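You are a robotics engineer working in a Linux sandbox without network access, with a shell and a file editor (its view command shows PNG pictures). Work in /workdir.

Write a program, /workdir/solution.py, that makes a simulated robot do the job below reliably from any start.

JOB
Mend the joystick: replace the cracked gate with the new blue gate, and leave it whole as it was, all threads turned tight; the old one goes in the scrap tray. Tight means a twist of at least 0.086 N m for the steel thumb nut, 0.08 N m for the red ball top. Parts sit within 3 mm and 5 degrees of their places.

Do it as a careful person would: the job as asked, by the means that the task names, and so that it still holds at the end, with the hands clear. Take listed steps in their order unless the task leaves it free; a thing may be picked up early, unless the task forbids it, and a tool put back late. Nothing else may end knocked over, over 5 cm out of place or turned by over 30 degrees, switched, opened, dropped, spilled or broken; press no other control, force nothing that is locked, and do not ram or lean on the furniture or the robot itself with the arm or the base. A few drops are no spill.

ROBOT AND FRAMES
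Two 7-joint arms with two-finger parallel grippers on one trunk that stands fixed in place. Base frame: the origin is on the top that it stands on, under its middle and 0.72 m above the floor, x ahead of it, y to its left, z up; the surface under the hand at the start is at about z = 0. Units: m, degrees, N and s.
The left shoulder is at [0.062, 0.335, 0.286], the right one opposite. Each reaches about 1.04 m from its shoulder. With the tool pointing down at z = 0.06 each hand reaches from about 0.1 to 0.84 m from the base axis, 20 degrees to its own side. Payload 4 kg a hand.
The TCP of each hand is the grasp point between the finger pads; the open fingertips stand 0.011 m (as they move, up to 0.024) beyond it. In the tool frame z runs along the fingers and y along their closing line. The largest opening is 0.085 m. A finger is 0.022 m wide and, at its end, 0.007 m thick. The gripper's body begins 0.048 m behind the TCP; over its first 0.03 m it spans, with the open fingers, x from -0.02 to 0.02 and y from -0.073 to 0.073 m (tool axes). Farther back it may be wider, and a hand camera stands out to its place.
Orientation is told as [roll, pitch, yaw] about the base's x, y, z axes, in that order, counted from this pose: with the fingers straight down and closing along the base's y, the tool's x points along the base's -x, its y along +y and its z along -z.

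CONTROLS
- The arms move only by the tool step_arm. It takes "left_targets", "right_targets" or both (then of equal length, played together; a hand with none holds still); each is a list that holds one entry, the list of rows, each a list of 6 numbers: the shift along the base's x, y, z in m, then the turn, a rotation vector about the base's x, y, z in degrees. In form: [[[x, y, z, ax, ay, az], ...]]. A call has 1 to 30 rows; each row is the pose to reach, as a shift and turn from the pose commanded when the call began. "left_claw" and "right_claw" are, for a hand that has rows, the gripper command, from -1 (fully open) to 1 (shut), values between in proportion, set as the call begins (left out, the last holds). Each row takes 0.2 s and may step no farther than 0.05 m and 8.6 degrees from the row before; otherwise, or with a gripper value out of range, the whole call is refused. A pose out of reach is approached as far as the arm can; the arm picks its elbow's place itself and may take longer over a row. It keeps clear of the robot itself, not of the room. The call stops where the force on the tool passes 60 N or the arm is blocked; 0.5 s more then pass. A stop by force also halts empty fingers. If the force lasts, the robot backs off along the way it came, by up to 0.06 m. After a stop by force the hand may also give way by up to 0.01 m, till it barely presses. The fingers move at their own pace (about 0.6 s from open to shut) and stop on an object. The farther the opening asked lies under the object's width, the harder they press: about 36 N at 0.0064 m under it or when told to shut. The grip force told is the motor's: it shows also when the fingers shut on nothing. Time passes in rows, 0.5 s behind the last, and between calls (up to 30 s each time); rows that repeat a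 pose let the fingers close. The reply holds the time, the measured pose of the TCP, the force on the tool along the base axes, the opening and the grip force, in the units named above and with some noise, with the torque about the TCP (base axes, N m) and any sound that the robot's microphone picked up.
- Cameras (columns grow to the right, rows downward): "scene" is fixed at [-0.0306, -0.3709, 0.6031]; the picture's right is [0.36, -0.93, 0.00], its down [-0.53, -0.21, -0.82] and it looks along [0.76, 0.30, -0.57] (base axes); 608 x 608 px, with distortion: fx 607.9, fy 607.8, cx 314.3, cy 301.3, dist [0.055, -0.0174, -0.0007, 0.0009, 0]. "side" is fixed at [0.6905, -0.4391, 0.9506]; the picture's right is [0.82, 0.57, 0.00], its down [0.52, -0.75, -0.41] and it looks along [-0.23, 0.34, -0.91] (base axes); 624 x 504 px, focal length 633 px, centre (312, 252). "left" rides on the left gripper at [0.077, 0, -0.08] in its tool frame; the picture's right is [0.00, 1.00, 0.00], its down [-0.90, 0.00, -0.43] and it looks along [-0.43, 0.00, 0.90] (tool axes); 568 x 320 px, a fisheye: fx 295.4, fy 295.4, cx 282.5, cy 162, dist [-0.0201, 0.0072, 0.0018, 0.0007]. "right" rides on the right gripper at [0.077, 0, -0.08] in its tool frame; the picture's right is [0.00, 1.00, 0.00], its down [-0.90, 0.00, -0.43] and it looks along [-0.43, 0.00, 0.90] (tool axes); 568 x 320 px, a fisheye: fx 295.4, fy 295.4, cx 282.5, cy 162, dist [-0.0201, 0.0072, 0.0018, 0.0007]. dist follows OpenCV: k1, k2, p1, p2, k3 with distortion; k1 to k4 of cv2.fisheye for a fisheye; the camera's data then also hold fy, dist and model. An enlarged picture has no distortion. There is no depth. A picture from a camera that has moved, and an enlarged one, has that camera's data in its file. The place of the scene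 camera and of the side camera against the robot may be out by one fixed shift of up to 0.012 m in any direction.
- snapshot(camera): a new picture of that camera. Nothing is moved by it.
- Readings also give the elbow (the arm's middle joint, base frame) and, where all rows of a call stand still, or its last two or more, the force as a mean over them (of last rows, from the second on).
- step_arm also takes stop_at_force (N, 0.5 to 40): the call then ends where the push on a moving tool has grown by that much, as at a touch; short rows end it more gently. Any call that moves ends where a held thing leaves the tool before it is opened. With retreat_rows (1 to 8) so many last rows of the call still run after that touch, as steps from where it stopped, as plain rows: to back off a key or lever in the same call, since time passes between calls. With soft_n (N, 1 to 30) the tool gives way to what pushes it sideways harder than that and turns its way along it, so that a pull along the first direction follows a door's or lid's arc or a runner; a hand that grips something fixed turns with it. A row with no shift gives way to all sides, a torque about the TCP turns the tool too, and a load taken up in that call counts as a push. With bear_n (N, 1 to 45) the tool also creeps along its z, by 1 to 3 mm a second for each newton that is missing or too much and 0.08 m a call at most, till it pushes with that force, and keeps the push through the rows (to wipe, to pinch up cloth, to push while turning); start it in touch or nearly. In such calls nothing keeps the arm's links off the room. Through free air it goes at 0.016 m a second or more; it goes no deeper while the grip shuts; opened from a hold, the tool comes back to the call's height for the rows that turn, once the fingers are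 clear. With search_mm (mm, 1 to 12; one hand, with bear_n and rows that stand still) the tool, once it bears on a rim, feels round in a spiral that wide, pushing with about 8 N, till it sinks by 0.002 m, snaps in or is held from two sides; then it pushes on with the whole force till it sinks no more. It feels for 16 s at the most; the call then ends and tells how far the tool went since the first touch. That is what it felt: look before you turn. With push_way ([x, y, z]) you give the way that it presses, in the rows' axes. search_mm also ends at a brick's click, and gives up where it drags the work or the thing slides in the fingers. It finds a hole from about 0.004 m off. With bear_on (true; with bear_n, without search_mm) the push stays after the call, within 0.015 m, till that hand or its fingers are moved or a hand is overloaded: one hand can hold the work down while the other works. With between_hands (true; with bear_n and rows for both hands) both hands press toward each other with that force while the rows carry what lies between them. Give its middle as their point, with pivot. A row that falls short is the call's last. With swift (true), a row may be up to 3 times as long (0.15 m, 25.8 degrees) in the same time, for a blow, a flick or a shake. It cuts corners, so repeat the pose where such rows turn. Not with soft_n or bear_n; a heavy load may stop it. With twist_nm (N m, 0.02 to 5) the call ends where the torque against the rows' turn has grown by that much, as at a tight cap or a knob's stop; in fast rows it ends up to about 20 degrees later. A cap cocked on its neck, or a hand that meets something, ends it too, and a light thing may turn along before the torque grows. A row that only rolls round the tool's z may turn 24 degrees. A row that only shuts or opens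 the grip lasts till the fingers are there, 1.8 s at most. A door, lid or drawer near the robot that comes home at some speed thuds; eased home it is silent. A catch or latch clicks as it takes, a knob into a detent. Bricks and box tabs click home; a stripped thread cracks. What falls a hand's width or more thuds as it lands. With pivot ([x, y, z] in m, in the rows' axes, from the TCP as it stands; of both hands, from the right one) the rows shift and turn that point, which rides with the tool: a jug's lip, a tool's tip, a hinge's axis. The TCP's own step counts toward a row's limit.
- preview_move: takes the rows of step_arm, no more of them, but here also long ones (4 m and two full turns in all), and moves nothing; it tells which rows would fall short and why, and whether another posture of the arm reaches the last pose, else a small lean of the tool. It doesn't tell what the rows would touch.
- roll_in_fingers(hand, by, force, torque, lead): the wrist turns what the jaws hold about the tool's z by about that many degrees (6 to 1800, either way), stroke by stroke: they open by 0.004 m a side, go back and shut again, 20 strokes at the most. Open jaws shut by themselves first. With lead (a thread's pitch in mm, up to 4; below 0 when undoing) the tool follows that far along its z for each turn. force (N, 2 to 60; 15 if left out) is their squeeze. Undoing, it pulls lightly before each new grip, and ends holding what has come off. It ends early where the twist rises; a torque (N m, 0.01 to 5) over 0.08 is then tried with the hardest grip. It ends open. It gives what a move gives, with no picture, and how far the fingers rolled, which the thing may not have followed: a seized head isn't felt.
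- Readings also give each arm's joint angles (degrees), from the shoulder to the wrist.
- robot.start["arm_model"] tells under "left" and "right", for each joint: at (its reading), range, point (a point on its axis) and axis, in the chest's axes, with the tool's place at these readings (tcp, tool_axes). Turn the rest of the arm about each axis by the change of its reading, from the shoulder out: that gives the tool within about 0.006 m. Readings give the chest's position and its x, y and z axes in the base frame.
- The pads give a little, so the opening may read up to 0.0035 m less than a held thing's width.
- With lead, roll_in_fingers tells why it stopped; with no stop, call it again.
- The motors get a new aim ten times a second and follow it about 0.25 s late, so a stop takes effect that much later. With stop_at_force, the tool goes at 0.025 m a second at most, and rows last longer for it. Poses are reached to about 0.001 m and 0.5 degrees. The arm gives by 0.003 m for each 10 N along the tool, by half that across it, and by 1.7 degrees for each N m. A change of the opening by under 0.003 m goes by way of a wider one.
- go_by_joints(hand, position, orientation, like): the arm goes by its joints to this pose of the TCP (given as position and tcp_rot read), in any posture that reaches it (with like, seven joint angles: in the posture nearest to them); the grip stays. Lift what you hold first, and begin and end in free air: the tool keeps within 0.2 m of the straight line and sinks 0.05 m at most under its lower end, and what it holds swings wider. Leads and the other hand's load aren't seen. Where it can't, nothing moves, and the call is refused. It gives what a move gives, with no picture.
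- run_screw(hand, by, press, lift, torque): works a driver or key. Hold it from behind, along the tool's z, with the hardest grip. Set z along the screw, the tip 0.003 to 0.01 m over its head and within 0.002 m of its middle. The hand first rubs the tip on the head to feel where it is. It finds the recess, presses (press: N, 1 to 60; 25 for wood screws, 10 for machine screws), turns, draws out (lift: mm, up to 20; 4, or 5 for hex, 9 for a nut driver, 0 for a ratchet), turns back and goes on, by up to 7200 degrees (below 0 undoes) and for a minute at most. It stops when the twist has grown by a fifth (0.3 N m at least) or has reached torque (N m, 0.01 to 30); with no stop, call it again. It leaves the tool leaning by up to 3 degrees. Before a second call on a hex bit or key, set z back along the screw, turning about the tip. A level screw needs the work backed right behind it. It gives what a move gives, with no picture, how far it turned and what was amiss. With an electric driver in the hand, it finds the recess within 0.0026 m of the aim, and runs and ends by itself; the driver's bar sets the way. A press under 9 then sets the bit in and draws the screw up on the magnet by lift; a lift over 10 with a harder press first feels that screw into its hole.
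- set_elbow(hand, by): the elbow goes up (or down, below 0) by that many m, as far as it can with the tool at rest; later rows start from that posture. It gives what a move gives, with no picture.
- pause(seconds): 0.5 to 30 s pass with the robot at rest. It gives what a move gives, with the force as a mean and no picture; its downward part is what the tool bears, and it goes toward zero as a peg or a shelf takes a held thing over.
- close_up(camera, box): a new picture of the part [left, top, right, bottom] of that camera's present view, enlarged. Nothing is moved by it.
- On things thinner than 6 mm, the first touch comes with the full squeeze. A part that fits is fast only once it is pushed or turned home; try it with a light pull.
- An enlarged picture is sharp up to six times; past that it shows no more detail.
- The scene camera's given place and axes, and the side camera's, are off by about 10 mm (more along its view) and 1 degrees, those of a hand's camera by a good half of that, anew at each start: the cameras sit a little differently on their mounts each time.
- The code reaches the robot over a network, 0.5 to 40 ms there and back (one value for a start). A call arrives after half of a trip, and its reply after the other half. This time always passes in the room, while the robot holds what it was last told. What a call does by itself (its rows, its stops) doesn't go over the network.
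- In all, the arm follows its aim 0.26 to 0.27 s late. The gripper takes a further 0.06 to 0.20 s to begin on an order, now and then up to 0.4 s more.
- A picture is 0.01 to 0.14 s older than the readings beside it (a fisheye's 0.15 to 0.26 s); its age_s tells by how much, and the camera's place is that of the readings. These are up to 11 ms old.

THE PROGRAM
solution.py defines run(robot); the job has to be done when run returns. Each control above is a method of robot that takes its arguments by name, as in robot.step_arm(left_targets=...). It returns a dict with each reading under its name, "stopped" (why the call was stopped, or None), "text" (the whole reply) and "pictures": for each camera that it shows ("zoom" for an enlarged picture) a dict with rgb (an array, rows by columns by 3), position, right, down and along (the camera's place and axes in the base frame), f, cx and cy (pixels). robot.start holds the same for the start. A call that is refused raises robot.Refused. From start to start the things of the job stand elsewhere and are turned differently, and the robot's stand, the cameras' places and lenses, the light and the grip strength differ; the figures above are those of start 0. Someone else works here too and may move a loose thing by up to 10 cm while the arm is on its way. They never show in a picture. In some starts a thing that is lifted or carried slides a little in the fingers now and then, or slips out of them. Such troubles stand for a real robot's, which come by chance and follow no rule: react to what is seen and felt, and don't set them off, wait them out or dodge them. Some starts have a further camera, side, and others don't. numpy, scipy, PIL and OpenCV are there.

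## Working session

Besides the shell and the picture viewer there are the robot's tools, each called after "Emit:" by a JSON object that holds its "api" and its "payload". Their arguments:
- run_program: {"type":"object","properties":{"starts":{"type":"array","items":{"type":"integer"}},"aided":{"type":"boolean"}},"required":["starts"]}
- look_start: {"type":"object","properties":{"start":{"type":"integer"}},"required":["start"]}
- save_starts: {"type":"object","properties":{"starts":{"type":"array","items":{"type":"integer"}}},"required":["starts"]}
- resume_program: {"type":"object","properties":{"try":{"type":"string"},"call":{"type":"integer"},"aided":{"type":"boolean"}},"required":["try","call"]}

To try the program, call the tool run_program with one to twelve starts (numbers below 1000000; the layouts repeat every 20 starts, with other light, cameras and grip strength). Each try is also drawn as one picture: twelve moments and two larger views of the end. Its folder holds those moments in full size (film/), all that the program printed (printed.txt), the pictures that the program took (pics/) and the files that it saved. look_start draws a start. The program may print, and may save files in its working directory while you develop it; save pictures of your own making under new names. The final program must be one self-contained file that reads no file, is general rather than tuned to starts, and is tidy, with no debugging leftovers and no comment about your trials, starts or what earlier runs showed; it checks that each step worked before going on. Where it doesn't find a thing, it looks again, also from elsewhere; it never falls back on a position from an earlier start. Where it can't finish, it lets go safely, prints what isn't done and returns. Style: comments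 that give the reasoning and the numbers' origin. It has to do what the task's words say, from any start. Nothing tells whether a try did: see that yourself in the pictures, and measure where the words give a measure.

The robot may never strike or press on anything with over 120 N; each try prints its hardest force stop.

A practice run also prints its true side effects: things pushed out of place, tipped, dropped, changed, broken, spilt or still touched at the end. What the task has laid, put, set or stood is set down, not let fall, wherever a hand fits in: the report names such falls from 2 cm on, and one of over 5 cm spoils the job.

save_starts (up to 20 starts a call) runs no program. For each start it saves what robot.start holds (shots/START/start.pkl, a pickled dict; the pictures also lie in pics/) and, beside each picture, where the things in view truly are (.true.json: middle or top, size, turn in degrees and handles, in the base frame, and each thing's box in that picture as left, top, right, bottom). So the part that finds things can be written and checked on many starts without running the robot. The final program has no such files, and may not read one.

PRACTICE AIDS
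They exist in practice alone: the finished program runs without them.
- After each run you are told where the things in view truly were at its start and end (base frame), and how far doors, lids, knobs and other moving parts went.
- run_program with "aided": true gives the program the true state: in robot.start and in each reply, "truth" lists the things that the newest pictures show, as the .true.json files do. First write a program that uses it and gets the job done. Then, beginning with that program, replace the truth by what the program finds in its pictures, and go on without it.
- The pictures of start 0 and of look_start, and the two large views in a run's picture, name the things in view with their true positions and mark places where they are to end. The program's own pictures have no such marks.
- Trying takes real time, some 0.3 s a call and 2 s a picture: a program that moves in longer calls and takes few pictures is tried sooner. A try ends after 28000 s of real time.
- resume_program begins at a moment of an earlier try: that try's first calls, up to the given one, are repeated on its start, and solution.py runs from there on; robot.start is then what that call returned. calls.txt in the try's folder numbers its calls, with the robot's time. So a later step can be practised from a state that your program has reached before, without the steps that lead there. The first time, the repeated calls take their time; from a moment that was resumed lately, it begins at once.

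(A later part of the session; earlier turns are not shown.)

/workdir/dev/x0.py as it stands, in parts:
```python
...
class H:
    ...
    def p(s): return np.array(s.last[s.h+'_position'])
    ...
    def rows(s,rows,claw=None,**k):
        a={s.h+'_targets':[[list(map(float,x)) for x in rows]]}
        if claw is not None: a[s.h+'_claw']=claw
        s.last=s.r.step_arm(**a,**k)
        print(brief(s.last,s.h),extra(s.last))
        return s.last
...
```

Emit:
{"api": "run_program", "payload": {"starts": [0], "aided": true}}

```text
start 0: the program ran to its end; ended at 84 s after 45 calls; force stops 0; side effects: as ball is still touched; picture: runs/005_start0/film.png
truly, at the start (base frame, m): joystick case middle [0.663, -0.158, 0.05], turned 1.0 degrees; blue gate middle [0.864, -0.127, 0.02], turned 5.0 degrees; clear gate cover middle [0.595, -0.16, 0.05], turned 1.0 degrees; white dust sleeve middle [0.595, -0.16, 0.067], turned 1.0 degrees; steel thumb nut middle [0.595, -0.2, 0.059], turned 1.0 degrees; steel thumb nut middle [0.594, -0.12, 0.059], turned 1.0 degrees; red ball top middle [0.595, -0.16, 0.099], turned 1.0 degrees; cracked gate middle [0.595, -0.16, 0.042], turned 1.0 degrees; scrap top [0.427, -0.185, 0.011], turned 5.0 degrees; leaflet middle [0.57, 0.162, 0.133], turned -13.0 degrees; scrap tray middle [0.427, -0.185, 0.02], turned 5.0 degrees; orange t-shirt middle [0.181, 0.008, 0.028]; joystick repair board middle [0.655, -0.205, 0.008], turned 5.0 degrees
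truly, at the end (base frame, m): joystick case middle [0.648, -0.16, 0.082], turned 0.0 degrees; blue gate middle [0.864, -0.127, 0.02], turned 5.0 degrees; clear gate cover middle [0.583, -0.161, 0.101], turned 0.0 degrees; white dust sleeve middle [0.587, -0.161, 0.117], turned 0.0 degrees; steel thumb nut middle [0.585, -0.201, 0.109], turned 0.0 degrees; steel thumb nut middle [0.585, -0.121, 0.109], turned 0.0 degrees; red ball top middle [0.597, -0.161, 0.152], turned 65.0 degrees; cracked gate middle [0.58, -0.161, 0.093], turned 0.0 degrees; scrap top [0.427, -0.185, 0.011], turned 5.0 degrees; joystick repair board middle [0.655, -0.206, 0.008], turned 5.0 degrees; scrap tray middle [0.427, -0.185, 0.02], turned 5.0 degrees; leaflet middle [0.57, 0.162, 0.133], turned -13.0 degrees; orange t-shirt middle [0.181, 0.008, 0.028]
ght joints allow a turn about the tool's z of: [360.0, -30.0]
t=59.7 p=[0.5948, -0.1588, 0.1132] r=[-0.6, 0.5, 80.0] F=[0.3, 0.7, -0.5] T=[-0.03, 0.03, 0.04] o=0.0426 g=0.0 stop=None right joints allow a turn about the tool's z of: [100.0, -330.0]
real 17.2102370262146
   TRUE red ball top [0.595, -0.16, 0.102] -176.0 0
t=60.8 p=[0.5949, -0.1595, 0.1127] r=[-0.5, 0.6, 80.1] F=[0.1, -0.1, 0.0] T=[0.0, -0.02, -0.03] o=0.0334 g=36.5 stop=None right joints allow a turn about the tool's z of: [100.0, -330.0]
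t=65.7 p=[0.5947, -0.1598, 0.1136] r=[-0.3, -0.2, 20.1] F=[-2.3, 0.7, -0.5] T=[0.01, 0.04, -0.03] o=0.0334 g=36.4 stop=None right joints allow a turn about the tool's z of: [360.0, -30.0]
[-13.0, 66.5, -75.1, 76.1, 63.8, 82.3, 141.8]
t=67.2 p=[0.5947, -0.1599, 0.1136] r=[-0.3, -0.3, 20.0] F=[3.0, 0.9, -4.6] T=[0.04, 0.01, 0.0] o=0.0334 g=35.4 stop=None right joints allow a turn about the tool's z of: [360.0, -30.0]
[2.64, 1.52, -4.54]
t=68.0 p=[0.5947, -0.1599, 0.1136] r=[-0.3, -0.3, 20.0] F=[1.7, 1.6, -3.7] T=[0.02, 0.0, 0.03] o=0.0334 g=35.7 stop=None right joints allow a turn about the tool's z of: [360.0, -40.0]
t=69.5 p=[0.5948, -0.1598, 0.1136] r=[-0.3, -0.3, 20.0] F=[-0.2, -0.8, -0.7] T=[0.0, -0.02, 0.02] o=0.0428 g=0.1 stop=None right joints allow a turn about the tool's z of: [360.0, -30.0]
t=74.3 p=[0.5938, -0.1599, 0.114] r=[-0.9, 0.4, 80.0] F=[-0.6, 0.5, 0.9] T=[-0.01, 0.0, 0.01] o=0.0428 g=0.2 stop=None right joints allow a turn about the tool's z of: [100.0, -330.0]
real 16.962116241455078
   TRUE red ball top [0.595, -0.16, 0.103] 125.0 0
t=76.0 p=[0.5943, -0.1602, 0.1141] r=[-0.9, 0.4, 80.1] F=[0.2, -0.6, 0.3] T=[0.02, 0.02, 0.0] o=0.0337 g=35.5 stop=None right joints allow a turn about the tool's z of: [100.0, -330.0]
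t=80.7 p=[0.5941, -0.1599, 0.1149] r=[-0.3, -0.8, 20.6] F=[-4.0, -0.3, 2.2] T=[0.03, -0.06, 0.0] o=0.0337 g=36.1 stop=None right joints allow a turn about the tool's z of: [360.0, -40.0]
[-13.5, 66.9, -76.4, 77.0, 65.0, 82.6, 141.4]
t=82.2 p=[0.5941, -0.1599, 0.1149] r=[-0.4, -0.7, 20.5] F=[-3.0, 1.0, -0.8] T=[0.02, -0.07, -0.04] o=0.0337 g=35.2 stop=None right joints allow a turn about the tool's z of: [360.0, -40.0]
[-2.48, 0.68, -1.18]
t=83.5 p=[0.5955, -0.1614, 0.1654] r=[-0.1, -0.4, 20.2] F=[-0.1, 0.4, -13.8] T=[0.05, 0.11, -0.02] o=0.0337 g=35.3 stop=None right joints allow a turn about the tool's z of: [360.0, -30.0]
   TRUE joystick case [0.648, -0.161, 0.082] 0.0 16
   TRUE red ball top [0.597, -0.161, 0.152] 65.0 16
```

```bash
cd /workdir; d=$(ls -d runs/* | tail -1); echo $d; sed -e 's/right joints allow a turn about the tool.s z of/jz/' $d/printed.txt | head -70
```

```text
runs/005_start0
t=3.8 p=[0.5942, -0.1588, 0.1995] r=[-0.2, 0.1, -120.0] F=[-1.3, 0.3, 0.3] T=[0.0, 0.01, 0.01] o=0.0853 g=0.0 stop=None jz: [250.0, -170.0]
t=8.8 p=[0.5953, -0.1617, 0.1488] r=[0.1, -0.4, 79.8] F=[0.5, 0.3, -1.1] T=[-0.03, 0.0, 0.02] o=0.0452 g=0.1 stop=None jz: [90.0, -330.0]
t=10.3 p=[0.5959, -0.1605, 0.1103] r=[0.3, 0.3, 79.9] F=[-0.8, 0.1, 0.5] T=[-0.02, 0.01, 0.0] o=0.0452 g=0.0 stop=None jz: [90.0, -330.0]
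fine
t=11.0 p=[0.5945, -0.1595, 0.111] r=[-0.2, 0.0, 80.4] F=[-0.5, -0.4, 1.4] T=[0.0, 0.0, 0.01] o=0.0452 g=0.0 stop=None jz: [90.0, -330.0]
t=11.9 p=[0.5951, -0.1592, 0.1114] r=[-0.2, 0.1, 79.9] F=[0.4, 0.0, 0.9] T=[-0.03, 0.01, -0.02] o=0.0452 g=0.1 stop=None jz: [90.0, -330.0]
t=12.7 p=[0.5952, -0.1602, 0.1115] r=[0.1, -0.4, 79.9] F=[0.3, -0.6, 0.2] T=[-0.02, 0.05, 0.01] o=0.0452 g=0.1 stop=None jz: [90.0, -330.0]
t=13.4 p=[0.5954, -0.1601, 0.1099] r=[0.3, 0.3, 79.9] F=[-1.1, 0.2, 0.9] T=[0.01, -0.03, -0.01] o=0.0452 g=0.0 stop=None jz: [90.0, -330.0]
t=14.1 p=[0.5955, -0.16, 0.1104] r=[0.2, 0.3, 79.9] F=[-0.5, -0.3, -0.4] T=[0.02, 0.02, 0.01] o=0.0452 g=0.0 stop=None jz: [90.0, -330.0]
t=14.8 p=[0.5955, -0.16, 0.1104] r=[0.3, 0.3, 79.9] F=[0.4, -0.4, -0.2] T=[0.01, 0.0, 0.01] o=0.0452 g=0.1 stop=None jz: [90.0, -330.0]
t=15.6 p=[0.5955, -0.16, 0.1103] r=[0.3, 0.3, 79.9] F=[0.0, 1.2, -0.8] T=[-0.04, -0.01, -0.01] o=0.0452 g=0.0 stop=None jz: [90.0, -330.0]
t=17.0 p=[0.5948, -0.16, 0.1107] r=[0.4, 0.4, 79.9] F=[-2.7, -0.1, 1.4] T=[0.0, 0.08, -0.04] o=0.0342 g=35.4 stop=None jz: [90.0, -330.0]
t=22.2 p=[0.5943, -0.1598, 0.1113] r=[-0.4, 0.2, 20.2] F=[-2.8, 1.7, 0.7] T=[-0.01, 0.06, -0.05] o=0.0342 g=35.9 stop=None jz: [360.0, -30.0]
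[-13.4, 71.2, -82.6, 75.8, 70.2, 88.1, 139.4]
t=23.8 p=[0.5944, -0.1597, 0.1113] r=[-0.4, 0.2, 20.2] F=[-4.4, 1.1, 0.7] T=[-0.02, 0.01, -0.01] o=0.0342 g=35.5 stop=None jz: [360.0, -40.0]
[-4.55, 0.5, 0.4]
t=24.5 p=[0.5944, -0.1597, 0.1113] r=[-0.5, 0.2, 20.2] F=[-5.4, 0.8, 0.3] T=[-0.03, 0.03, 0.0] o=0.0342 g=35.9 stop=None jz: [360.0, -40.0]
t=26.5 p=[0.5944, -0.1598, 0.1113] r=[-0.5, 0.1, 20.5] F=[-0.4, -0.4, 0.1] T=[0.0, -0.03, -0.03] o=0.0432 g=0.0 stop=None jz: [360.0, -30.0]
t=31.1 p=[0.5949, -0.1597, 0.112] r=[-0.1, 0.6, 79.9] F=[0.2, -0.2, 0.7] T=[-0.01, -0.03, 0.03] o=0.0432 g=0.1 stop=None jz: [100.0, -330.0]
real 20.10103130340576
   TRUE red ball top [0.595, -0.16, 0.1] -57.0 0
t=32.6 p=[0.5944, -0.1603, 0.1118] r=[0.0, 0.7, 80.0] F=[0.1, 0.4, 0.9] T=[0.0, -0.02, -0.03] o=0.0342 g=35.5 stop=None jz: [100.0, -330.0]
t=37.3 p=[0.5938, -0.1601, 0.1126] r=[-0.5, 0.2, 20.4] F=[-3.3, 2.6, 0.8] T=[0.05, -0.07, 0.02] o=0.0336 g=35.1 stop=None jz: [360.0, -30.0]
[-12.9, 67.6, -76.6, 75.8, 65.1, 84.0, 141.5]
t=38.8 p=[0.5938, -0.1601, 0.1126] r=[-0.6, 0.3, 20.3] F=[-0.8, 3.8, -2.0] T=[-0.03, -0.12, -0.02] o=0.0336 g=35.9 stop=None jz: [360.0, -30.0]
[-2.21, 3.87, -2.34]
t=39.5 p=[0.5938, -0.1601, 0.1126] r=[-0.7, 0.4, 20.4] F=[-4.9, 2.9, -0.3] T=[-0.03, -0.09, 0.02] o=0.0336 g=36.3 stop=None jz: [360.0, -30.0]
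t=41.3 p=[0.5939, -0.1604, 0.1126] r=[-0.7, 0.3, 20.6] F=[0.2, 0.3, 0.0] T=[-0.01, -0.01, -0.04] o=0.0432 g=0.1 stop=None jz: [360.0, -30.0]
t=46.2 p=[0.5943, -0.1598, 0.1124] r=[-0.2, 0.8, 80.2] F=[0.8, 0.4, 0.4] T=[-0.02, -0.02, 0.02] o=0.0432 g=0.1 stop=None jz: [100.0, -330.0]
real 16.39429259300232
   TRUE red ball top [0.595, -0.16, 0.101] -115.0 0
t=47.1 p=[0.5947, -0.16, 0.1124] r=[-0.3, 0.8, 80.0] F=[1.7, -0.4, 0.0] T=[0.02, -0.03, -0.02] o=0.0336 g=35.8 stop=None jz: [100.0, -330.0]
t=51.8 p=[0.5947, -0.1598, 0.1134] r=[-0.4, 0.0, 20.0] F=[-2.1, -0.5, 1.3] T=[0.15, 0.05, 0.02] o=0.0336 g=36.1 stop=None jz: [360.0, -30.0]
[-13.0, 67.4, -76.5, 75.9, 65.0, 83.6, 141.3]
t=53.3 p=[0.5947, -0.1597, 0.1135] r=[-0.5, 0.1, 19.9] F=[0.0, 0.0, -2.5] T=[0.19, -0.04, 0.06] o=0.0336 g=35.5 stop=None jz: [360.0, -30.0]
[0.15, -0.08, -2.27]
t=54.1 p=[0.5947, -0.1597, 0.1135] r=[-0.5, 0.1, 19.9] F=[0.5, -1.2, -3.1] T=[0.2, 0.0, 0.04] o=0.0336 g=35.8 stop=None jz: [360.0, -30.0]
t=55.0 p=[0.5948, -0.1596, 0.1143] r=[-0.5, 0.1, 19.8] F=[-0.3, -0.1, 0.0] T=[0.0, 0.02, -0.05] o=0.0426 g=0.1 stop=None jz: [360.0, -30.0]
t=59.7 p=[0.5948, -0.1588, 0.1132] r=[-0.6, 0.5, 80.0] F=[0.3, 0.7, -0.5] T=[-0.03, 0.03, 0.04] o=0.0426 g=0.0 stop=None jz: [100.0, -330.0]
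real 17.2102370262146
   TRUE red ball top [0.595, -0.16, 0.102] -176.0 0
t=60.8 p=[0.5949, -0.1595, 0.1127] r=[-0.5, 0.6, 80.1] F=[0.1, -0.1, 0.0] T=[0.0, -0.02, -0.03] o=0.0334 g=36.5 stop=None jz: [100.0, -330.0]
t=65.7 p=[0.5947, -0.1598, 0.1136] r=[-0.3, -0.2, 20.1] F=[-2.3, 0.7, -0.5] T=[0.01, 0.04, -0.03] o=0.0334 g=36.4 stop=None jz: [360.0, -30.0]
[-13.0, 66.5, -75.1, 76.1, 63.8, 82.3, 141.8]
t=67.2 p=[0.5947, -0.1599, 0.1136] r=[-0.3, -0.3, 20.0] F=[3.0, 0.9, -4.6] T=[0.04, 0.01, 0.0] o=0.0334 g=35.4 stop=None jz: [360.0, -30.0]
[2.64, 1.52, -4.54]
t=68.0 p=[0.5947, -0.1599, 0.1136] r=[-0.3, -0.3, 20.0] F=[1.7, 1.6, -3.7] T=[0.02, 0.0, 0.03] o=0.0334 g=35.7 stop=None jz: [360.0, -40.0]
t=69.5 p=[0.5948, -0.1598, 0.1136] r=[-0.3, -0.3, 20.0] F=[-0.2, -0.8, -0.7] T=[0.0, -0.02, 0.02] o=0.0428 g=0.1 stop=None jz: [360.0, -30.0]
t=74.3 p=[0.5938, -0.1599, 0.114] r=[-0.9, 0.4, 80.0] F=[-0.6, 0.5, 0.9] T=[-0.01, 0.0, 0.01] o=0.0428 g=0.2 stop=None jz: [100.0, -330.0]
real 16.962116241455078
   TRUE red ball top [0.595, -0.16, 0.103] 125.0 0
t=76.0 p=[0.5943, -0.1602, 0.1141] r=[-0.9, 0.4, 80.1] F=[0.2, -0.6, 0.3] T=[0.02, 0.02, 0.0] o=0.0337 g=35.5 stop=None jz: [100.0, -330.0]
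t=80.7 p=[0.5941, -0.1599, 0.1149] r=[-0.3, -0.8, 20.6] F=[-4.0, -0.3, 2.2] T=[0.03, -0.06, 0.0] o=0.0337 g=36.1 stop=None jz: [360.0, -40.0]
[-13.5, 66.9, -76.4, 77.0, 65.0, 82.6, 141.4]
t=82.2 p=[0.5941, -0.1599, 0.1149] r=[-0.4, -0.7, 20.5] F=[-3.0, 1.0, -0.8] T=[0.02, -0.07, -0.04] o=0.0337 g=35.2 stop=None jz: [360.0, -40.0]
[-2.48, 0.68, -1.18]
t=83.5 p=[0.5955, -0.1614, 0.1654] r=[-0.1, -0.4, 20.2] F=[-0.1, 0.4, -13.8] T=[0.05, 0.11, -0.02] o=0.0337 g=35.3 stop=None jz: [360.0, -30.0]
   TRUE joystick case [0.648, -0.161, 0.082] 0.0 16
   TRUE red ball top [0.597, -0.161, 0.152] 65.0 16
```

```bash
cd /workdir; cat > dev/e1.py <<'E'
def run(robot):
    h=H(robot)
    import builtins
    pr=builtins.print
    builtins.print=lambda *a,**k:None
    cmd=h.p.copy()
    def mv(d,n=1,hold=0,tag='',**k):
        nonlocal cmd
        d=np.array(d,float)/1000
        t0=h.last['t']
        h.rows([np.r_[d*(i+1)/n,0,0,0] for i in range(n)]+[np.r_[d,0,0,0]]*hold,**k)
        cmd=cmd+d
        pr(tag,d*1000,n,hold,'err',np.round((h.p-cmd)*1000,1),h.last['right_tcp_rot'],'dt',round(h.last['t']-t0,1),h.last['stopped'])
    mv([140,100,-180],8)
    mv([0,0,0],3); mv([0,0,0],1)
    for i in range(8): mv([0.3,0,0])
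    for i in range(8): mv([-0.3,0,0])
    for i in range(5): mv([0,0.1,0])
    for i in range(5): mv([0,0,-1])
    for i in range(5): mv([0,0,-1],hold=3)
    for i in range(4): mv([0,0,-3],3,stop_at_force=5,tag='saf')
    for i in range(4): mv([0,0,10],1)
    for i in range(4): mv([0,0,-10],10)
    for i in range(3): mv([0.02,0,0])
    r=robot.pause(seconds=1); pr(r['right_position'],r['right_mean force'],r['text'])
    builtins.print=pr
E
cat dev/x0.py dev/e1.py > solution.py
```

```text
(no output)
```

Emit:
{"api": "run_program", "payload": {"starts": [0]}}

```text
start 0: the program ran to its end; ended at 53 s after 50 calls; force stops 0; side effects: none; picture: runs/006_start0/film.png
truly, at the start (base frame, m): joystick case middle [0.663, -0.158, 0.05], turned 1.0 degrees; blue gate middle [0.864, -0.127, 0.02], turned 5.0 degrees; clear gate cover middle [0.595, -0.16, 0.05], turned 1.0 degrees; white dust sleeve middle [0.595, -0.16, 0.067], turned 1.0 degrees; steel thumb nut middle [0.595, -0.2, 0.059], turned 1.0 degrees; steel thumb nut middle [0.594, -0.12, 0.059], turned 1.0 degrees; red ball top middle [0.595, -0.16, 0.099], turned 1.0 degrees; cracked gate middle [0.595, -0.16, 0.042], turned 1.0 degrees; scrap top [0.427, -0.185, 0.011], turned 5.0 degrees; leaflet middle [0.57, 0.162, 0.133], turned -13.0 degrees; scrap tray middle [0.427, -0.185, 0.02], turned 5.0 degrees; orange t-shirt middle [0.181, 0.008, 0.028]; joystick repair board middle [0.655, -0.205, 0.008], turned 5.0 degrees
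truly, at the end (base frame, m): joystick case middle [0.663, -0.158, 0.05], turned 1.0 degrees; blue gate middle [0.864, -0.127, 0.02], turned 5.0 degrees; clear gate cover middle [0.595, -0.16, 0.05], turned 1.0 degrees; white dust sleeve middle [0.595, -0.16, 0.067], turned 1.0 degrees; steel thumb nut middle [0.595, -0.2, 0.059], turned 1.0 degrees; steel thumb nut middle [0.594, -0.12, 0.059], turned 1.0 degrees; red ball top middle [0.595, -0.16, 0.099], turned 1.0 degrees; cracked gate middle [0.595, -0.16, 0.042], turned 1.0 degrees; scrap top [0.427, -0.185, 0.011], turned 5.0 degrees; joystick repair board middle [0.655, -0.205, 0.008], turned 5.0 degrees; scrap tray middle [0.427, -0.185, 0.02], turned 5.0 degrees; leaflet middle [0.57, 0.162, 0.133], turned -13.0 degrees; orange t-shirt middle [0.181, 0.008, 0.028]
 [0.0, 0.0, 0.0] dt 0.7 None
 [ 0.  0. -1.] 1 0 err [ 0.5 -0.3  0.5] [0.0, 0.0, 0.0] dt 0.7 None
 [ 0.  0. -1.] 1 0 err [ 0.6 -0.1  0.4] [0.0, 0.0, 0.0] dt 0.8 None
 [ 0.  0. -1.] 1 0 err [ 0.6  0.  -1. ] [0.0, 0.0, 0.0] dt 0.7 None
 [ 0.  0. -1.] 1 0 err [ 0.1 -0.2  0.3] [0.0, -0.1, 0.0] dt 0.7 None
 [ 0.  0. -1.] 1 3 err [0.2 0.1 0.1] [0.0, 0.0, 0.0] dt 1.3 None
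 [ 0.  0. -1.] 1 3 err [-0.3  0.9 -0.2] [0.0, 0.0, 0.0] dt 1.4 None
 [ 0.  0. -1.] 1 3 err [-0.9 -0.4  0.1] [0.0, 0.0, 0.0] dt 1.3 None
 [ 0.  0. -1.] 1 3 err [0.1 0.  0.1] [0.0, 0.0, 0.0] dt 1.3 None
 [ 0.  0. -1.] 1 3 err [-0.1  0.2 -0.1] [0.0, 0.0, 0.0] dt 1.4 None
saf [ 0.  0. -3.] 3 0 err [ 0.8 -1.1 -0.8] [0.0, 0.0, 0.0] dt 1.1 None
saf [ 0.  0. -3.] 3 0 err [-0.2  0.3 -0.5] [0.0, 0.0, 0.0] dt 1.1 None
saf [ 0.  0. -3.] 3 0 err [-0.5 -0.1 -0.7] [0.0, 0.0, 0.0] dt 1.2 None
saf [ 0.  0. -3.] 3 0 err [ 0.6  0.4 -1.1] [0.0, 0.0, 0.0] dt 1.1 None
 [ 0.  0. 10.] 1 0 err [ 0.4  0.2 -1.5] [0.0, -0.1, 0.0] dt 0.7 None
 [ 0.  0. 10.] 1 0 err [-0.1  0.6 -1.6] [0.0, 0.0, 0.0] dt 0.8 None
 [ 0.  0. 10.] 1 0 err [-0.1  0.5 -0.5] [0.0, -0.1, 0.0] dt 0.7 None
 [ 0.  0. 10.] 1 0 err [0.9 0.8 0.1] [0.0, -0.1, 0.0] dt 0.7 None
 [  0.   0. -10.] 10 0 err [ 0.  -0.7  0.4] [0.0, 0.0, 0.0] dt 2.6 None
 [  0.   0. -10.] 10 0 err [ 0.  -0.1 -0.2] [0.0, 0.0, 0.0] dt 2.5 None
 [  0.   0. -10.] 10 0 err [-0.5  0.3 -1. ] [0.0, 0.0, 0.0] dt 2.5 None
 [  0.   0. -10.] 10 0 err [-0.1  0.1  0.1] [0.0, 0.0, 0.0] dt 2.6 None
 [0.02 0.   0.  ] 1 0 err [-0.1  0.1  0.2] [0.0, 0.0, 0.0] dt 0.7 None
 [0.02 0.   0.  ] 1 0 err [-0.1  0.   0.2] [0.0, 0.0, 0.0] dt 0.7 None
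 [0.02 0.   0.  ] 1 0 err [-0.2  0.   0.2] [0.0, 0.0, 0.0] dt 0.8 None
[0.5949, -0.1967, 0.1474] [-0.08, -0.04, -0.18] t: 52.8
left_position: [0.4533, 0.0776, 0.3293]
left_tcp_rot: [0.0, 0.0, 0.0]
left_force: [-0.1, 0.7, 0.5]
left_mean force: [-0.11, 0.3, 0.22]
left_ft_torque: [-0.01, 0.01, -0.02]
left_opening: 0.0853
left_finger_force: 0.1
left_joint angles: [20.5, 23.0, -18.9, 74.8, 7.3, 83.5, 141.2]
left_elbow: [0.2141, 0.2801, 0.6742]
right_position: [0.5949, -0.1967, 0.1474]
right_tcp_rot: [0.0, 0.0, 0.0]
right_force: [-0.2, -0.4, 0.6]
right_mean force: [-0.08, -0.04, -0.18]
right_ft_torque: [0.04, -0.01, 0.03]
right_opening: 0.0853
right_finger_force: 0.1
right_joint angles: [-14.3, 55.0, -60.7, 76.1, 47.6, 75.4, 133.2]
right_elbow: [0.3882, -0.4233, 0.5303]
chest position: [-0.0001, 0.0, 0.2859]
chest axes: [[1.0, 0.0, 0.0], [0.0, 1.0, 0.0], [0.0, 0.0, 1.0]]
```

```bash
cd /workdir; d=$(ls -d runs/* | tail -1); echo $d; cat $d/printed.txt | head -80
```

```text
runs/006_start0
 [ 140.  100. -180.] 8 0 err [-0.4 -0.1 -0.1] [0.0, 0.0, 0.0] dt 3.0 None
 [0. 0. 0.] 3 0 err [-0.4 -0.1 -0.1] [0.0, 0.0, 0.0] dt 1.1 None
 [0. 0. 0.] 1 0 err [-0.4 -0.1 -0.1] [0.0, 0.0, 0.0] dt 0.8 None
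 [0.3 0.  0. ] 1 0 err [-0.7 -0.1 -0.1] [0.0, 0.0, 0.0] dt 0.7 None
 [0.3 0.  0. ] 1 0 err [ 0.2 -0.6 -0.3] [0.0, 0.0, 0.0] dt 0.9 None
 [0.3 0.  0. ] 1 0 err [-0.5  0.4  0.8] [0.0, 0.0, 0.0] dt 1.5 None
 [0.3 0.  0. ] 1 0 err [ 0.4 -0.2 -0.5] [0.0, 0.0, 0.0] dt 0.7 None
 [0.3 0.  0. ] 1 0 err [ 0.1 -0.2 -0.3] [0.0, 0.0, 0.0] dt 0.7 None
 [0.3 0.  0. ] 1 0 err [ 0.2 -1.4 -0.3] [0.0, 0.0, 0.0] dt 0.8 None
 [0.3 0.  0. ] 1 0 err [-0.3 -0.2 -0.2] [0.0, 0.0, 0.0] dt 0.7 None
 [0.3 0.  0. ] 1 0 err [-0.5 -0.3 -0.1] [0.0, 0.0, 0.0] dt 0.7 None
 [-0.3  0.   0. ] 1 0 err [-0.2 -0.2 -0.1] [0.0, 0.0, 0.0] dt 0.8 None
 [-0.3  0.   0. ] 1 0 err [ 0.1 -0.3 -0.1] [0.0, 0.0, 0.0] dt 0.7 None
 [-0.3  0.   0. ] 1 0 err [ 0.4 -0.2 -0.1] [0.0, 0.0, 0.0] dt 0.7 None
 [-0.3  0.   0. ] 1 0 err [ 0.7 -0.3 -0.1] [0.0, 0.0, 0.0] dt 0.8 None
 [-0.3  0.   0. ] 1 0 err [-0.5  0.3 -0.3] [0.0, -0.1, 0.0] dt 0.7 None
 [-0.3  0.   0. ] 1 0 err [ 0.8  0.7 -0. ] [0.0, 0.0, 0.0] dt 0.7 None
 [-0.3  0.   0. ] 1 0 err [ 0.1  0.5 -0.6] [0.0, 0.0, 0.0] dt 0.8 None
 [-0.3  0.   0. ] 1 0 err [ 0.5  0.3 -0.2] [0.0, 0.0, 0.0] dt 0.7 None
 [0.  0.1 0. ] 1 0 err [ 0.5  0.2 -0.3] [0.0, 0.0, 0.0] dt 0.7 None
 [0.  0.1 0. ] 1 0 err [ 0.5  0.1 -0.3] [0.0, 0.0, 0.0] dt 0.8 None
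 [0.  0.1 0. ] 1 0 err [ 0.5  0.  -0.3] [0.0, 0.0, 0.0] dt 0.7 None
 [0.  0.1 0. ] 1 0 err [ 0.5 -0.1 -0.3] [0.0, 0.0, 0.0] dt 0.7 None
 [0.  0.1 0. ] 1 0 err [ 0.5 -0.2 -0.3] [0.0, 0.0, 0.0] dt 0.8 None
 [ 0.  0. -1.] 1 0 err [ 0.5 -0.3 -0.5] [0.0, 0.0, 0.0] dt 0.7 None
 [ 0.  0. -1.] 1 0 err [ 0.5 -0.3  0.5] [0.0, 0.0, 0.0] dt 0.7 None
 [ 0.  0. -1.] 1 0 err [ 0.6 -0.1  0.4] [0.0, 0.0, 0.0] dt 0.8 None
 [ 0.  0. -1.] 1 0 err [ 0.6  0.  -1. ] [0.0, 0.0, 0.0] dt 0.7 None
 [ 0.  0. -1.] 1 0 err [ 0.1 -0.2  0.3] [0.0, -0.1, 0.0] dt 0.7 None
 [ 0.  0. -1.] 1 3 err [0.2 0.1 0.1] [0.0, 0.0, 0.0] dt 1.3 None
 [ 0.  0. -1.] 1 3 err [-0.3  0.9 -0.2] [0.0, 0.0, 0.0] dt 1.4 None
 [ 0.  0. -1.] 1 3 err [-0.9 -0.4  0.1] [0.0, 0.0, 0.0] dt 1.3 None
 [ 0.  0. -1.] 1 3 err [0.1 0.  0.1] [0.0, 0.0, 0.0] dt 1.3 None
 [ 0.  0. -1.] 1 3 err [-0.1  0.2 -0.1] [0.0, 0.0, 0.0] dt 1.4 None
saf [ 0.  0. -3.] 3 0 err [ 0.8 -1.1 -0.8] [0.0, 0.0, 0.0] dt 1.1 None
saf [ 0.  0. -3.] 3 0 err [-0.2  0.3 -0.5] [0.0, 0.0, 0.0] dt 1.1 None
saf [ 0.  0. -3.] 3 0 err [-0.5 -0.1 -0.7] [0.0, 0.0, 0.0] dt 1.2 None
saf [ 0.  0. -3.] 3 0 err [ 0.6  0.4 -1.1] [0.0, 0.0, 0.0] dt 1.1 None
 [ 0.  0. 10.] 1 0 err [ 0.4  0.2 -1.5] [0.0, -0.1, 0.0] dt 0.7 None
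 [ 0.  0. 10.] 1 0 err [-0.1  0.6 -1.6] [0.0, 0.0, 0.0] dt 0.8 None
 [ 0.  0. 10.] 1 0 err [-0.1  0.5 -0.5] [0.0, -0.1, 0.0] dt 0.7 None
 [ 0.  0. 10.] 1 0 err [0.9 0.8 0.1] [0.0, -0.1, 0.0] dt 0.7 None
 [  0.   0. -10.] 10 0 err [ 0.  -0.7  0.4] [0.0, 0.0, 0.0] dt 2.6 None
 [  0.   0. -10.] 10 0 err [ 0.  -0.1 -0.2] [0.0, 0.0, 0.0] dt 2.5 None
 [  0.   0. -10.] 10 0 err [-0.5  0.3 -1. ] [0.0, 0.0, 0.0] dt 2.5 None
 [  0.   0. -10.] 10 0 err [-0.1  0.1  0.1] [0.0, 0.0, 0.0] dt 2.6 None
 [0.02 0.   0.  ] 1 0 err [-0.1  0.1  0.2] [0.0, 0.0, 0.0] dt 0.7 None
 [0.02 0.   0.  ] 1 0 err [-0.1  0.   0.2] [0.0, 0.0, 0.0] dt 0.7 None
 [0.02 0.   0.  ] 1 0 err [-0.2  0.   0.2] [0.0, 0.0, 0.0] dt 0.8 None
[0.5949, -0.1967, 0.1474] [-0.08, -0.04, -0.18] t: 52.8
left_position: [0.4533, 0.0776, 0.3293]
left_tcp_rot: [0.0, 0.0, 0.0]
left_force: [-0.1, 0.7, 0.5]
left_mean force: [-0.11, 0.3, 0.22]
left_ft_torque: [-0.01, 0.01, -0.02]
left_opening: 0.0853
left_finger_force: 0.1
left_joint angles: [20.5, 23.0, -18.9, 74.8, 7.3, 83.5, 141.2]
left_elbow: [0.2141, 0.2801, 0.6742]
right_position: [0.5949, -0.1967, 0.1474]
right_tcp_rot: [0.0, 0.0, 0.0]
right_force: [-0.2, -0.4, 0.6]
right_mean force: [-0.08, -0.04, -0.18]
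right_ft_torque: [0.04, -0.01, 0.03]
right_opening: 0.0853
right_finger_force: 0.1
right_joint angles: [-14.3, 55.0, -60.7, 76.1, 47.6, 75.4, 133.2]
right_elbow: [0.3882, -0.4233, 0.5303]
chest position: [-0.0001, 0.0, 0.2859]
chest axes: [[1.0, 0.0, 0.0], [0.0, 1.0, 0.0], [0.0, 0.0, 1.0]]
```

```bash
cd /workdir; cat > dev/x0.py <<'E'
import numpy as np, cv2, pickle, time
from scipy.spatial.transform import Rotation as Rot
def save(n,p):
    cv2.imwrite(n+'.png',p['rgb'][...,::-1])
def brief(r,h='right'):
    return f"t={r['t']:.1f} p={r[h+'_position']} r={r[h+'_tcp_rot']} F={r.get(h+'_mean force',r[h+'_force'])} T={r[h+'_ft_torque']} o={r[h+'_opening']} g={r[h+'_finger_force']} {r['stopped'] or ''}"
def extra(r):
    return ' | '.join(l for l in r['text'].split('\n') if not l.startswith(('t:','left_','right_','chest','right joints allow')))
def claw(w): return float(np.clip(1-2*w/0.085,-1,1))
def E(rpy): return Rot.from_euler('xyz',rpy,degrees=True)
class H:
    def __init__(s,robot,h='right'):
        s.r=robot; s.h=h; s.last=robot.start; s.sync(); s.v=True
    def sync(s): s.cp=s.p; s.cR=s.R
    @property
    def p(s): return np.array(s.last[s.h+'_position'])
    @property
    def R(s): return E(s.last[s.h+'_tcp_rot'])
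    def rows(s,rows,w=None,tag='',**k):
        a={s.h+'_targets':[[list(map(float,x)) for x in rows]]}
        if w is not None: a[s.h+'_claw']=claw(w)
        s.last=s.r.step_arm(**a,**k)
        if s.last['stopped'] or 'bear_n' in k or 'soft_n' in k or 'out of reach' in s.last['text']: s.sync()
        else:
            s.cp=s.cp+rows[-1][:3]; s.cR=Rot.from_rotvec(rows[-1][3:],degrees=True)*s.cR
        if s.v: print(tag,brief(s.last,s.h),extra(s.last))
        return s.last
    def go(s,p,rpy=None,w=None,step=0.03,hold=0,**k):
        d=np.array(p)-s.cp
        rv=np.zeros(3) if rpy is None else ((rpy if isinstance(rpy,Rot) else E(rpy))*s.cR.inv()).as_rotvec(degrees=True)
        n=int(max(1,np.ceil(np.linalg.norm(d)/step),np.ceil(np.linalg.norm(rv)/8)))
        n=min(n,30-hold)
        rows=[np.r_[d,rv]*(i+1)/n for i in range(n)]
        rows+= [rows[-1]]*hold
        return s.rows(rows,w,**k)
    def spin(s,deg,dz=0,per=24,**k):
        n=int(np.ceil(abs(deg)/per)); z=s.cR.apply([0,0,-1.0])
        return s.rows([np.r_[0,0,dz*(i+1)/n,z*deg*(i+1)/n] for i in range(n)],tag='spin',**k)
    def grip(s,w,n=1): return s.rows([np.zeros(6)]*n,w,tag='grip')
    def j7(s): return s.last[s.h+'_joint angles'][6]
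def T(r,name):
    return [t for t in r['truth'] if t['name']==name]
def show(r,*names):
    for t in r['truth']:
        if any(n in t['name'] for n in names): print('   TRUE',t['name'],t.get('centre'),t.get('yaw'),t.get('tilt'))
def zoom(robot,n,cam='right',box=(160,120,408,320)):
    r=robot.close_up(camera=cam,box=list(box)); save(n,r['pictures']['zoom']); return r
def roll(h,**k):
    t0=time.time()
    h.last=h.r.roll_in_fingers(hand=h.h,**k); h.sync(); print('ROLL',k,brief(h.last),extra(h.last),'real',round(time.time()-t0,1)); return h.last
E
cat > dev/e1.py <<'E'
def unscrew(h,xy,z,d,name):
    h.go([*xy,0.15],w=d+0.01)
    h.spin(150-h.j7() if False else -(h.j7()+160)*-1)
    print(h.last['right_joint angles'])
    h.go([*xy,z],step=0.015,stop_at_force=8)
    for i in range(14):
        h.grip(0.0)
        h.spin(-320,per=23)
        r=h.go(h.cp+[0,0,0.004],step=0.001,stop_at_force=5,hold=2,tag='pull')
        show(r,name)
        if not r['stopped'] and r['right_mean force'][2]>-2.5:
            r=h.go(h.cp+[0,0,0.03],step=0.002,stop_at_force=5,tag='lift')
            if not r['stopped']: return
        h.grip(d+0.009)
        z+=0.001
        h.go([*xy,z])
        h.spin(320,per=23)
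def put(h,xy,z,rpy,w):
    h.go([*h.cp[:2],0.15])
    h.go([*xy,0.15],rpy)
    h.go([*xy,z+0.01])
    h.go([*xy,z-0.008],step=0.002,stop_at_force=3,tag='down')
    h.grip(w)
    h.go([*xy,0.15])
def run(robot):
    h=H(robot)
    b=np.array(T(robot.start,'red ball top')[0]['centre']); yaw=T(robot.start,'joystick case')[0]['yaw']
    nuts=[np.array(t['centre']) for t in T(robot.start,'steel thumb nut')]
    r=h.go(b+[0.0,0,0.10],[0,0,-120])
    unscrew(h,b[:2],0.111,0.035,'ball')
    zoom(robot,'a1')
    h.spin(h.j7())
    put(h,[0.40,-0.32],0.035,[0,0,-90],0.05)
    show(h.last,'ball')
    h.go([b[0],b[1],0.15],[0,0,-90+yaw],w=0.035)
    zoom(robot,'a2')
    h.go([b[0],b[1],0.088],step=0.015,stop_at_force=8)
    h.grip(0.008)
    h.go([b[0],b[1],0.15],step=0.005,stop_at_force=5)
    zoom(robot,'a3')
    put(h,[0.46,-0.32],0.042,[0,0,-90],0.03)
    show(h.last,'sleeve')
    for i,n in enumerate(nuts):
        unscrew(h,n[:2],0.080,0.02,'nut')
        zoom(robot,'n%d'%i)
        h.spin(h.j7())
        put(h,[0.52+0.05*i,-0.32],0.034,[0,0,-90],0.035)
        show(h.last,'nut')
    h.go([b[0],b[1],0.15],[0,0,-90+yaw],w=0.075)
    zoom(robot,'a4')
E
cat dev/x0.py dev/e1.py > solution.py
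```

```text
(no output)
```

Emit:
{"api": "run_program", "payload": {"starts": [0], "aided": true}}

```text
start 0: the program ran to its end; ended at 383 s after 169 calls; force stops 0; side effects: none; picture: runs/007_start0/film.png
truly, at the start (base frame, m): joystick case middle [0.663, -0.158, 0.05], turned 1.0 degrees; blue gate middle [0.864, -0.127, 0.02], turned 5.0 degrees; clear gate cover middle [0.595, -0.16, 0.05], turned 1.0 degrees; white dust sleeve middle [0.595, -0.16, 0.067], turned 1.0 degrees; steel thumb nut middle [0.595, -0.2, 0.059], turned 1.0 degrees; steel thumb nut middle [0.594, -0.12, 0.059], turned 1.0 degrees; red ball top middle [0.595, -0.16, 0.099], turned 1.0 degrees; cracked gate middle [0.595, -0.16, 0.042], turned 1.0 degrees; scrap top [0.427, -0.185, 0.011], turned 5.0 degrees; leaflet middle [0.57, 0.162, 0.133], turned -13.0 degrees; scrap tray middle [0.427, -0.185, 0.02], turned 5.0 degrees; orange t-shirt middle [0.181, 0.008, 0.028]; joystick repair board middle [0.655, -0.205, 0.008], turned 5.0 degrees
truly, at the end (base frame, m): joystick case middle [0.663, -0.159, 0.05], turned 1.0 degrees; blue gate middle [0.864, -0.127, 0.02], turned 5.0 degrees; clear gate cover middle [0.595, -0.16, 0.05], turned 1.0 degrees; white dust sleeve middle [0.459, -0.319, 0.021], turned 24.0 degrees; steel thumb nut middle [0.52, -0.32, 0.013], turned 16.0 degrees; steel thumb nut middle [0.569, -0.321, 0.013], turned 17.0 degrees; red ball top middle [0.401, -0.319, 0.023], turned -24.0 degrees; cracked gate middle [0.595, -0.16, 0.042], turned 1.0 degrees; scrap top [0.427, -0.185, 0.011], turned 5.0 degrees; joystick repair board middle [0.655, -0.206, 0.008], turned 5.0 degrees; scrap tray middle [0.427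, -0.185, 0.02], turned 5.0 degrees; leaflet middle [0.57, 0.162, 0.133], turned -13.0 degrees; orange t-shirt middle [0.181, 0.008, 0.028]
e commanded pose now lies on the row's line, as far along as the tool got
   TRUE steel thumb nut [0.52, -0.32, 0.013] 16.0 0
   TRUE steel thumb nut [0.594, -0.12, 0.063] 143.0 0
grip t=353.5 p=[0.5944, -0.1199, 0.0853] r=[-0.2, -0.8, 0.4] F=[0.0, 0.0, -0.26] T=[0.03, -0.02, 0.0] o=0.0294 g=0.0  
 t=354.2 p=[0.5936, -0.1203, 0.0852] r=[-0.2, -0.8, 0.4] F=[-0.2, 0.2, -0.2] T=[-0.01, 0.03, 0.0] o=0.0294 g=0.0  
spin t=359.3 p=[0.5938, -0.1201, 0.0853] r=[-0.8, -0.2, 40.2] F=[0.3, 0.3, 0.0] T=[-0.04, 0.01, 0.02] o=0.0294 g=0.1  
grip t=360.8 p=[0.5929, -0.1203, 0.0852] r=[-0.6, -0.2, 40.4] F=[-0.56, 0.71, 0.17] T=[0.06, 0.07, -0.01] o=0.0191 g=36.2  
spin t=365.9 p=[0.5929, -0.1199, 0.0858] r=[0.0, -0.4, 1.1] F=[-2.4, 3.0, 2.6] T=[0.11, 0.12, -0.01] o=0.0191 g=36.2  
pull t=367.9 p=[0.593, -0.1205, 0.0885] r=[-0.1, -0.5, 0.9] F=[-1.85, 2.29, -0.66] T=[0.03, -0.01, -0.02] o=0.0191 g=35.7  
   TRUE steel thumb nut [0.52, -0.32, 0.013] 16.0 0
   TRUE steel thumb nut [0.594, -0.121, 0.066] 108.0 1
lift t=371.4 p=[0.5928, -0.1207, 0.1196] r=[-0.2, -0.6, 0.7] F=[-0.7, 0.4, -0.2] T=[-0.01, -0.02, 0.0] o=0.0191 g=35.9  
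spin t=373.5 p=[0.5935, -0.1206, 0.1196] r=[0.7, 0.5, -123.3] F=[-0.4, 1.1, 0.1] T=[0.01, 0.02, 0.01] o=0.0191 g=35.6  
 t=374.3 p=[0.5919, -0.1206, 0.1487] r=[0.7, 0.5, -123.1] F=[-0.9, -0.7, -0.7] T=[0.03, -0.02, 0.05] o=0.0191 g=35.8  
 t=376.2 p=[0.5673, -0.3192, 0.1515] r=[-0.1, 0.6, -90.0] F=[0.0, -0.1, 0.8] T=[-0.06, 0.0, 0.01] o=0.0191 g=35.8  
 t=377.5 p=[0.5663, -0.319, 0.044] r=[-0.1, 0.4, -90.2] F=[-0.8, -0.6, -0.2] T=[0.01, -0.03, 0.08] o=0.0191 g=35.8  
down t=379.2 p=[0.5687, -0.3209, 0.0355] r=[-0.1, 0.5, -90.2] F=[1.5, -0.6, 0.2] T=[-0.03, 0.02, -0.03] o=0.0191 g=35.9 stopped in row 6 (right hand): the force on the tool changed by as much as was asked; the commanded pose now lies on the row's line, as far along as the tool got stopped in row 6 (right hand): the force on the tool changed by as much as was asked; the commanded pose now lies on the row's line, as far along as the tool got
grip t=380.2 p=[0.5696, -0.3204, 0.0351] r=[-0.2, 0.5, -90.2] F=[-0.26, 0.15, 0.01] T=[0.0, -0.01, 0.0] o=0.035 g=0.0  
 t=381.6 p=[0.5705, -0.3199, 0.1523] r=[-0.1, 0.5, -90.2] F=[-0.4, -0.4, -0.8] T=[-0.03, 0.02, 0.01] o=0.035 g=0.1  
   TRUE steel thumb nut [0.52, -0.32, 0.013] 16.0 0
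   TRUE steel thumb nut [0.569, -0.321, 0.013] 17.0 0
 t=383.4 p=[0.596, -0.159, 0.149] r=[0.0, -0.2, -88.8] F=[0.2, -0.2, -0.3] T=[0.0, 0.02, -0.02] o=0.0753 g=0.1
```

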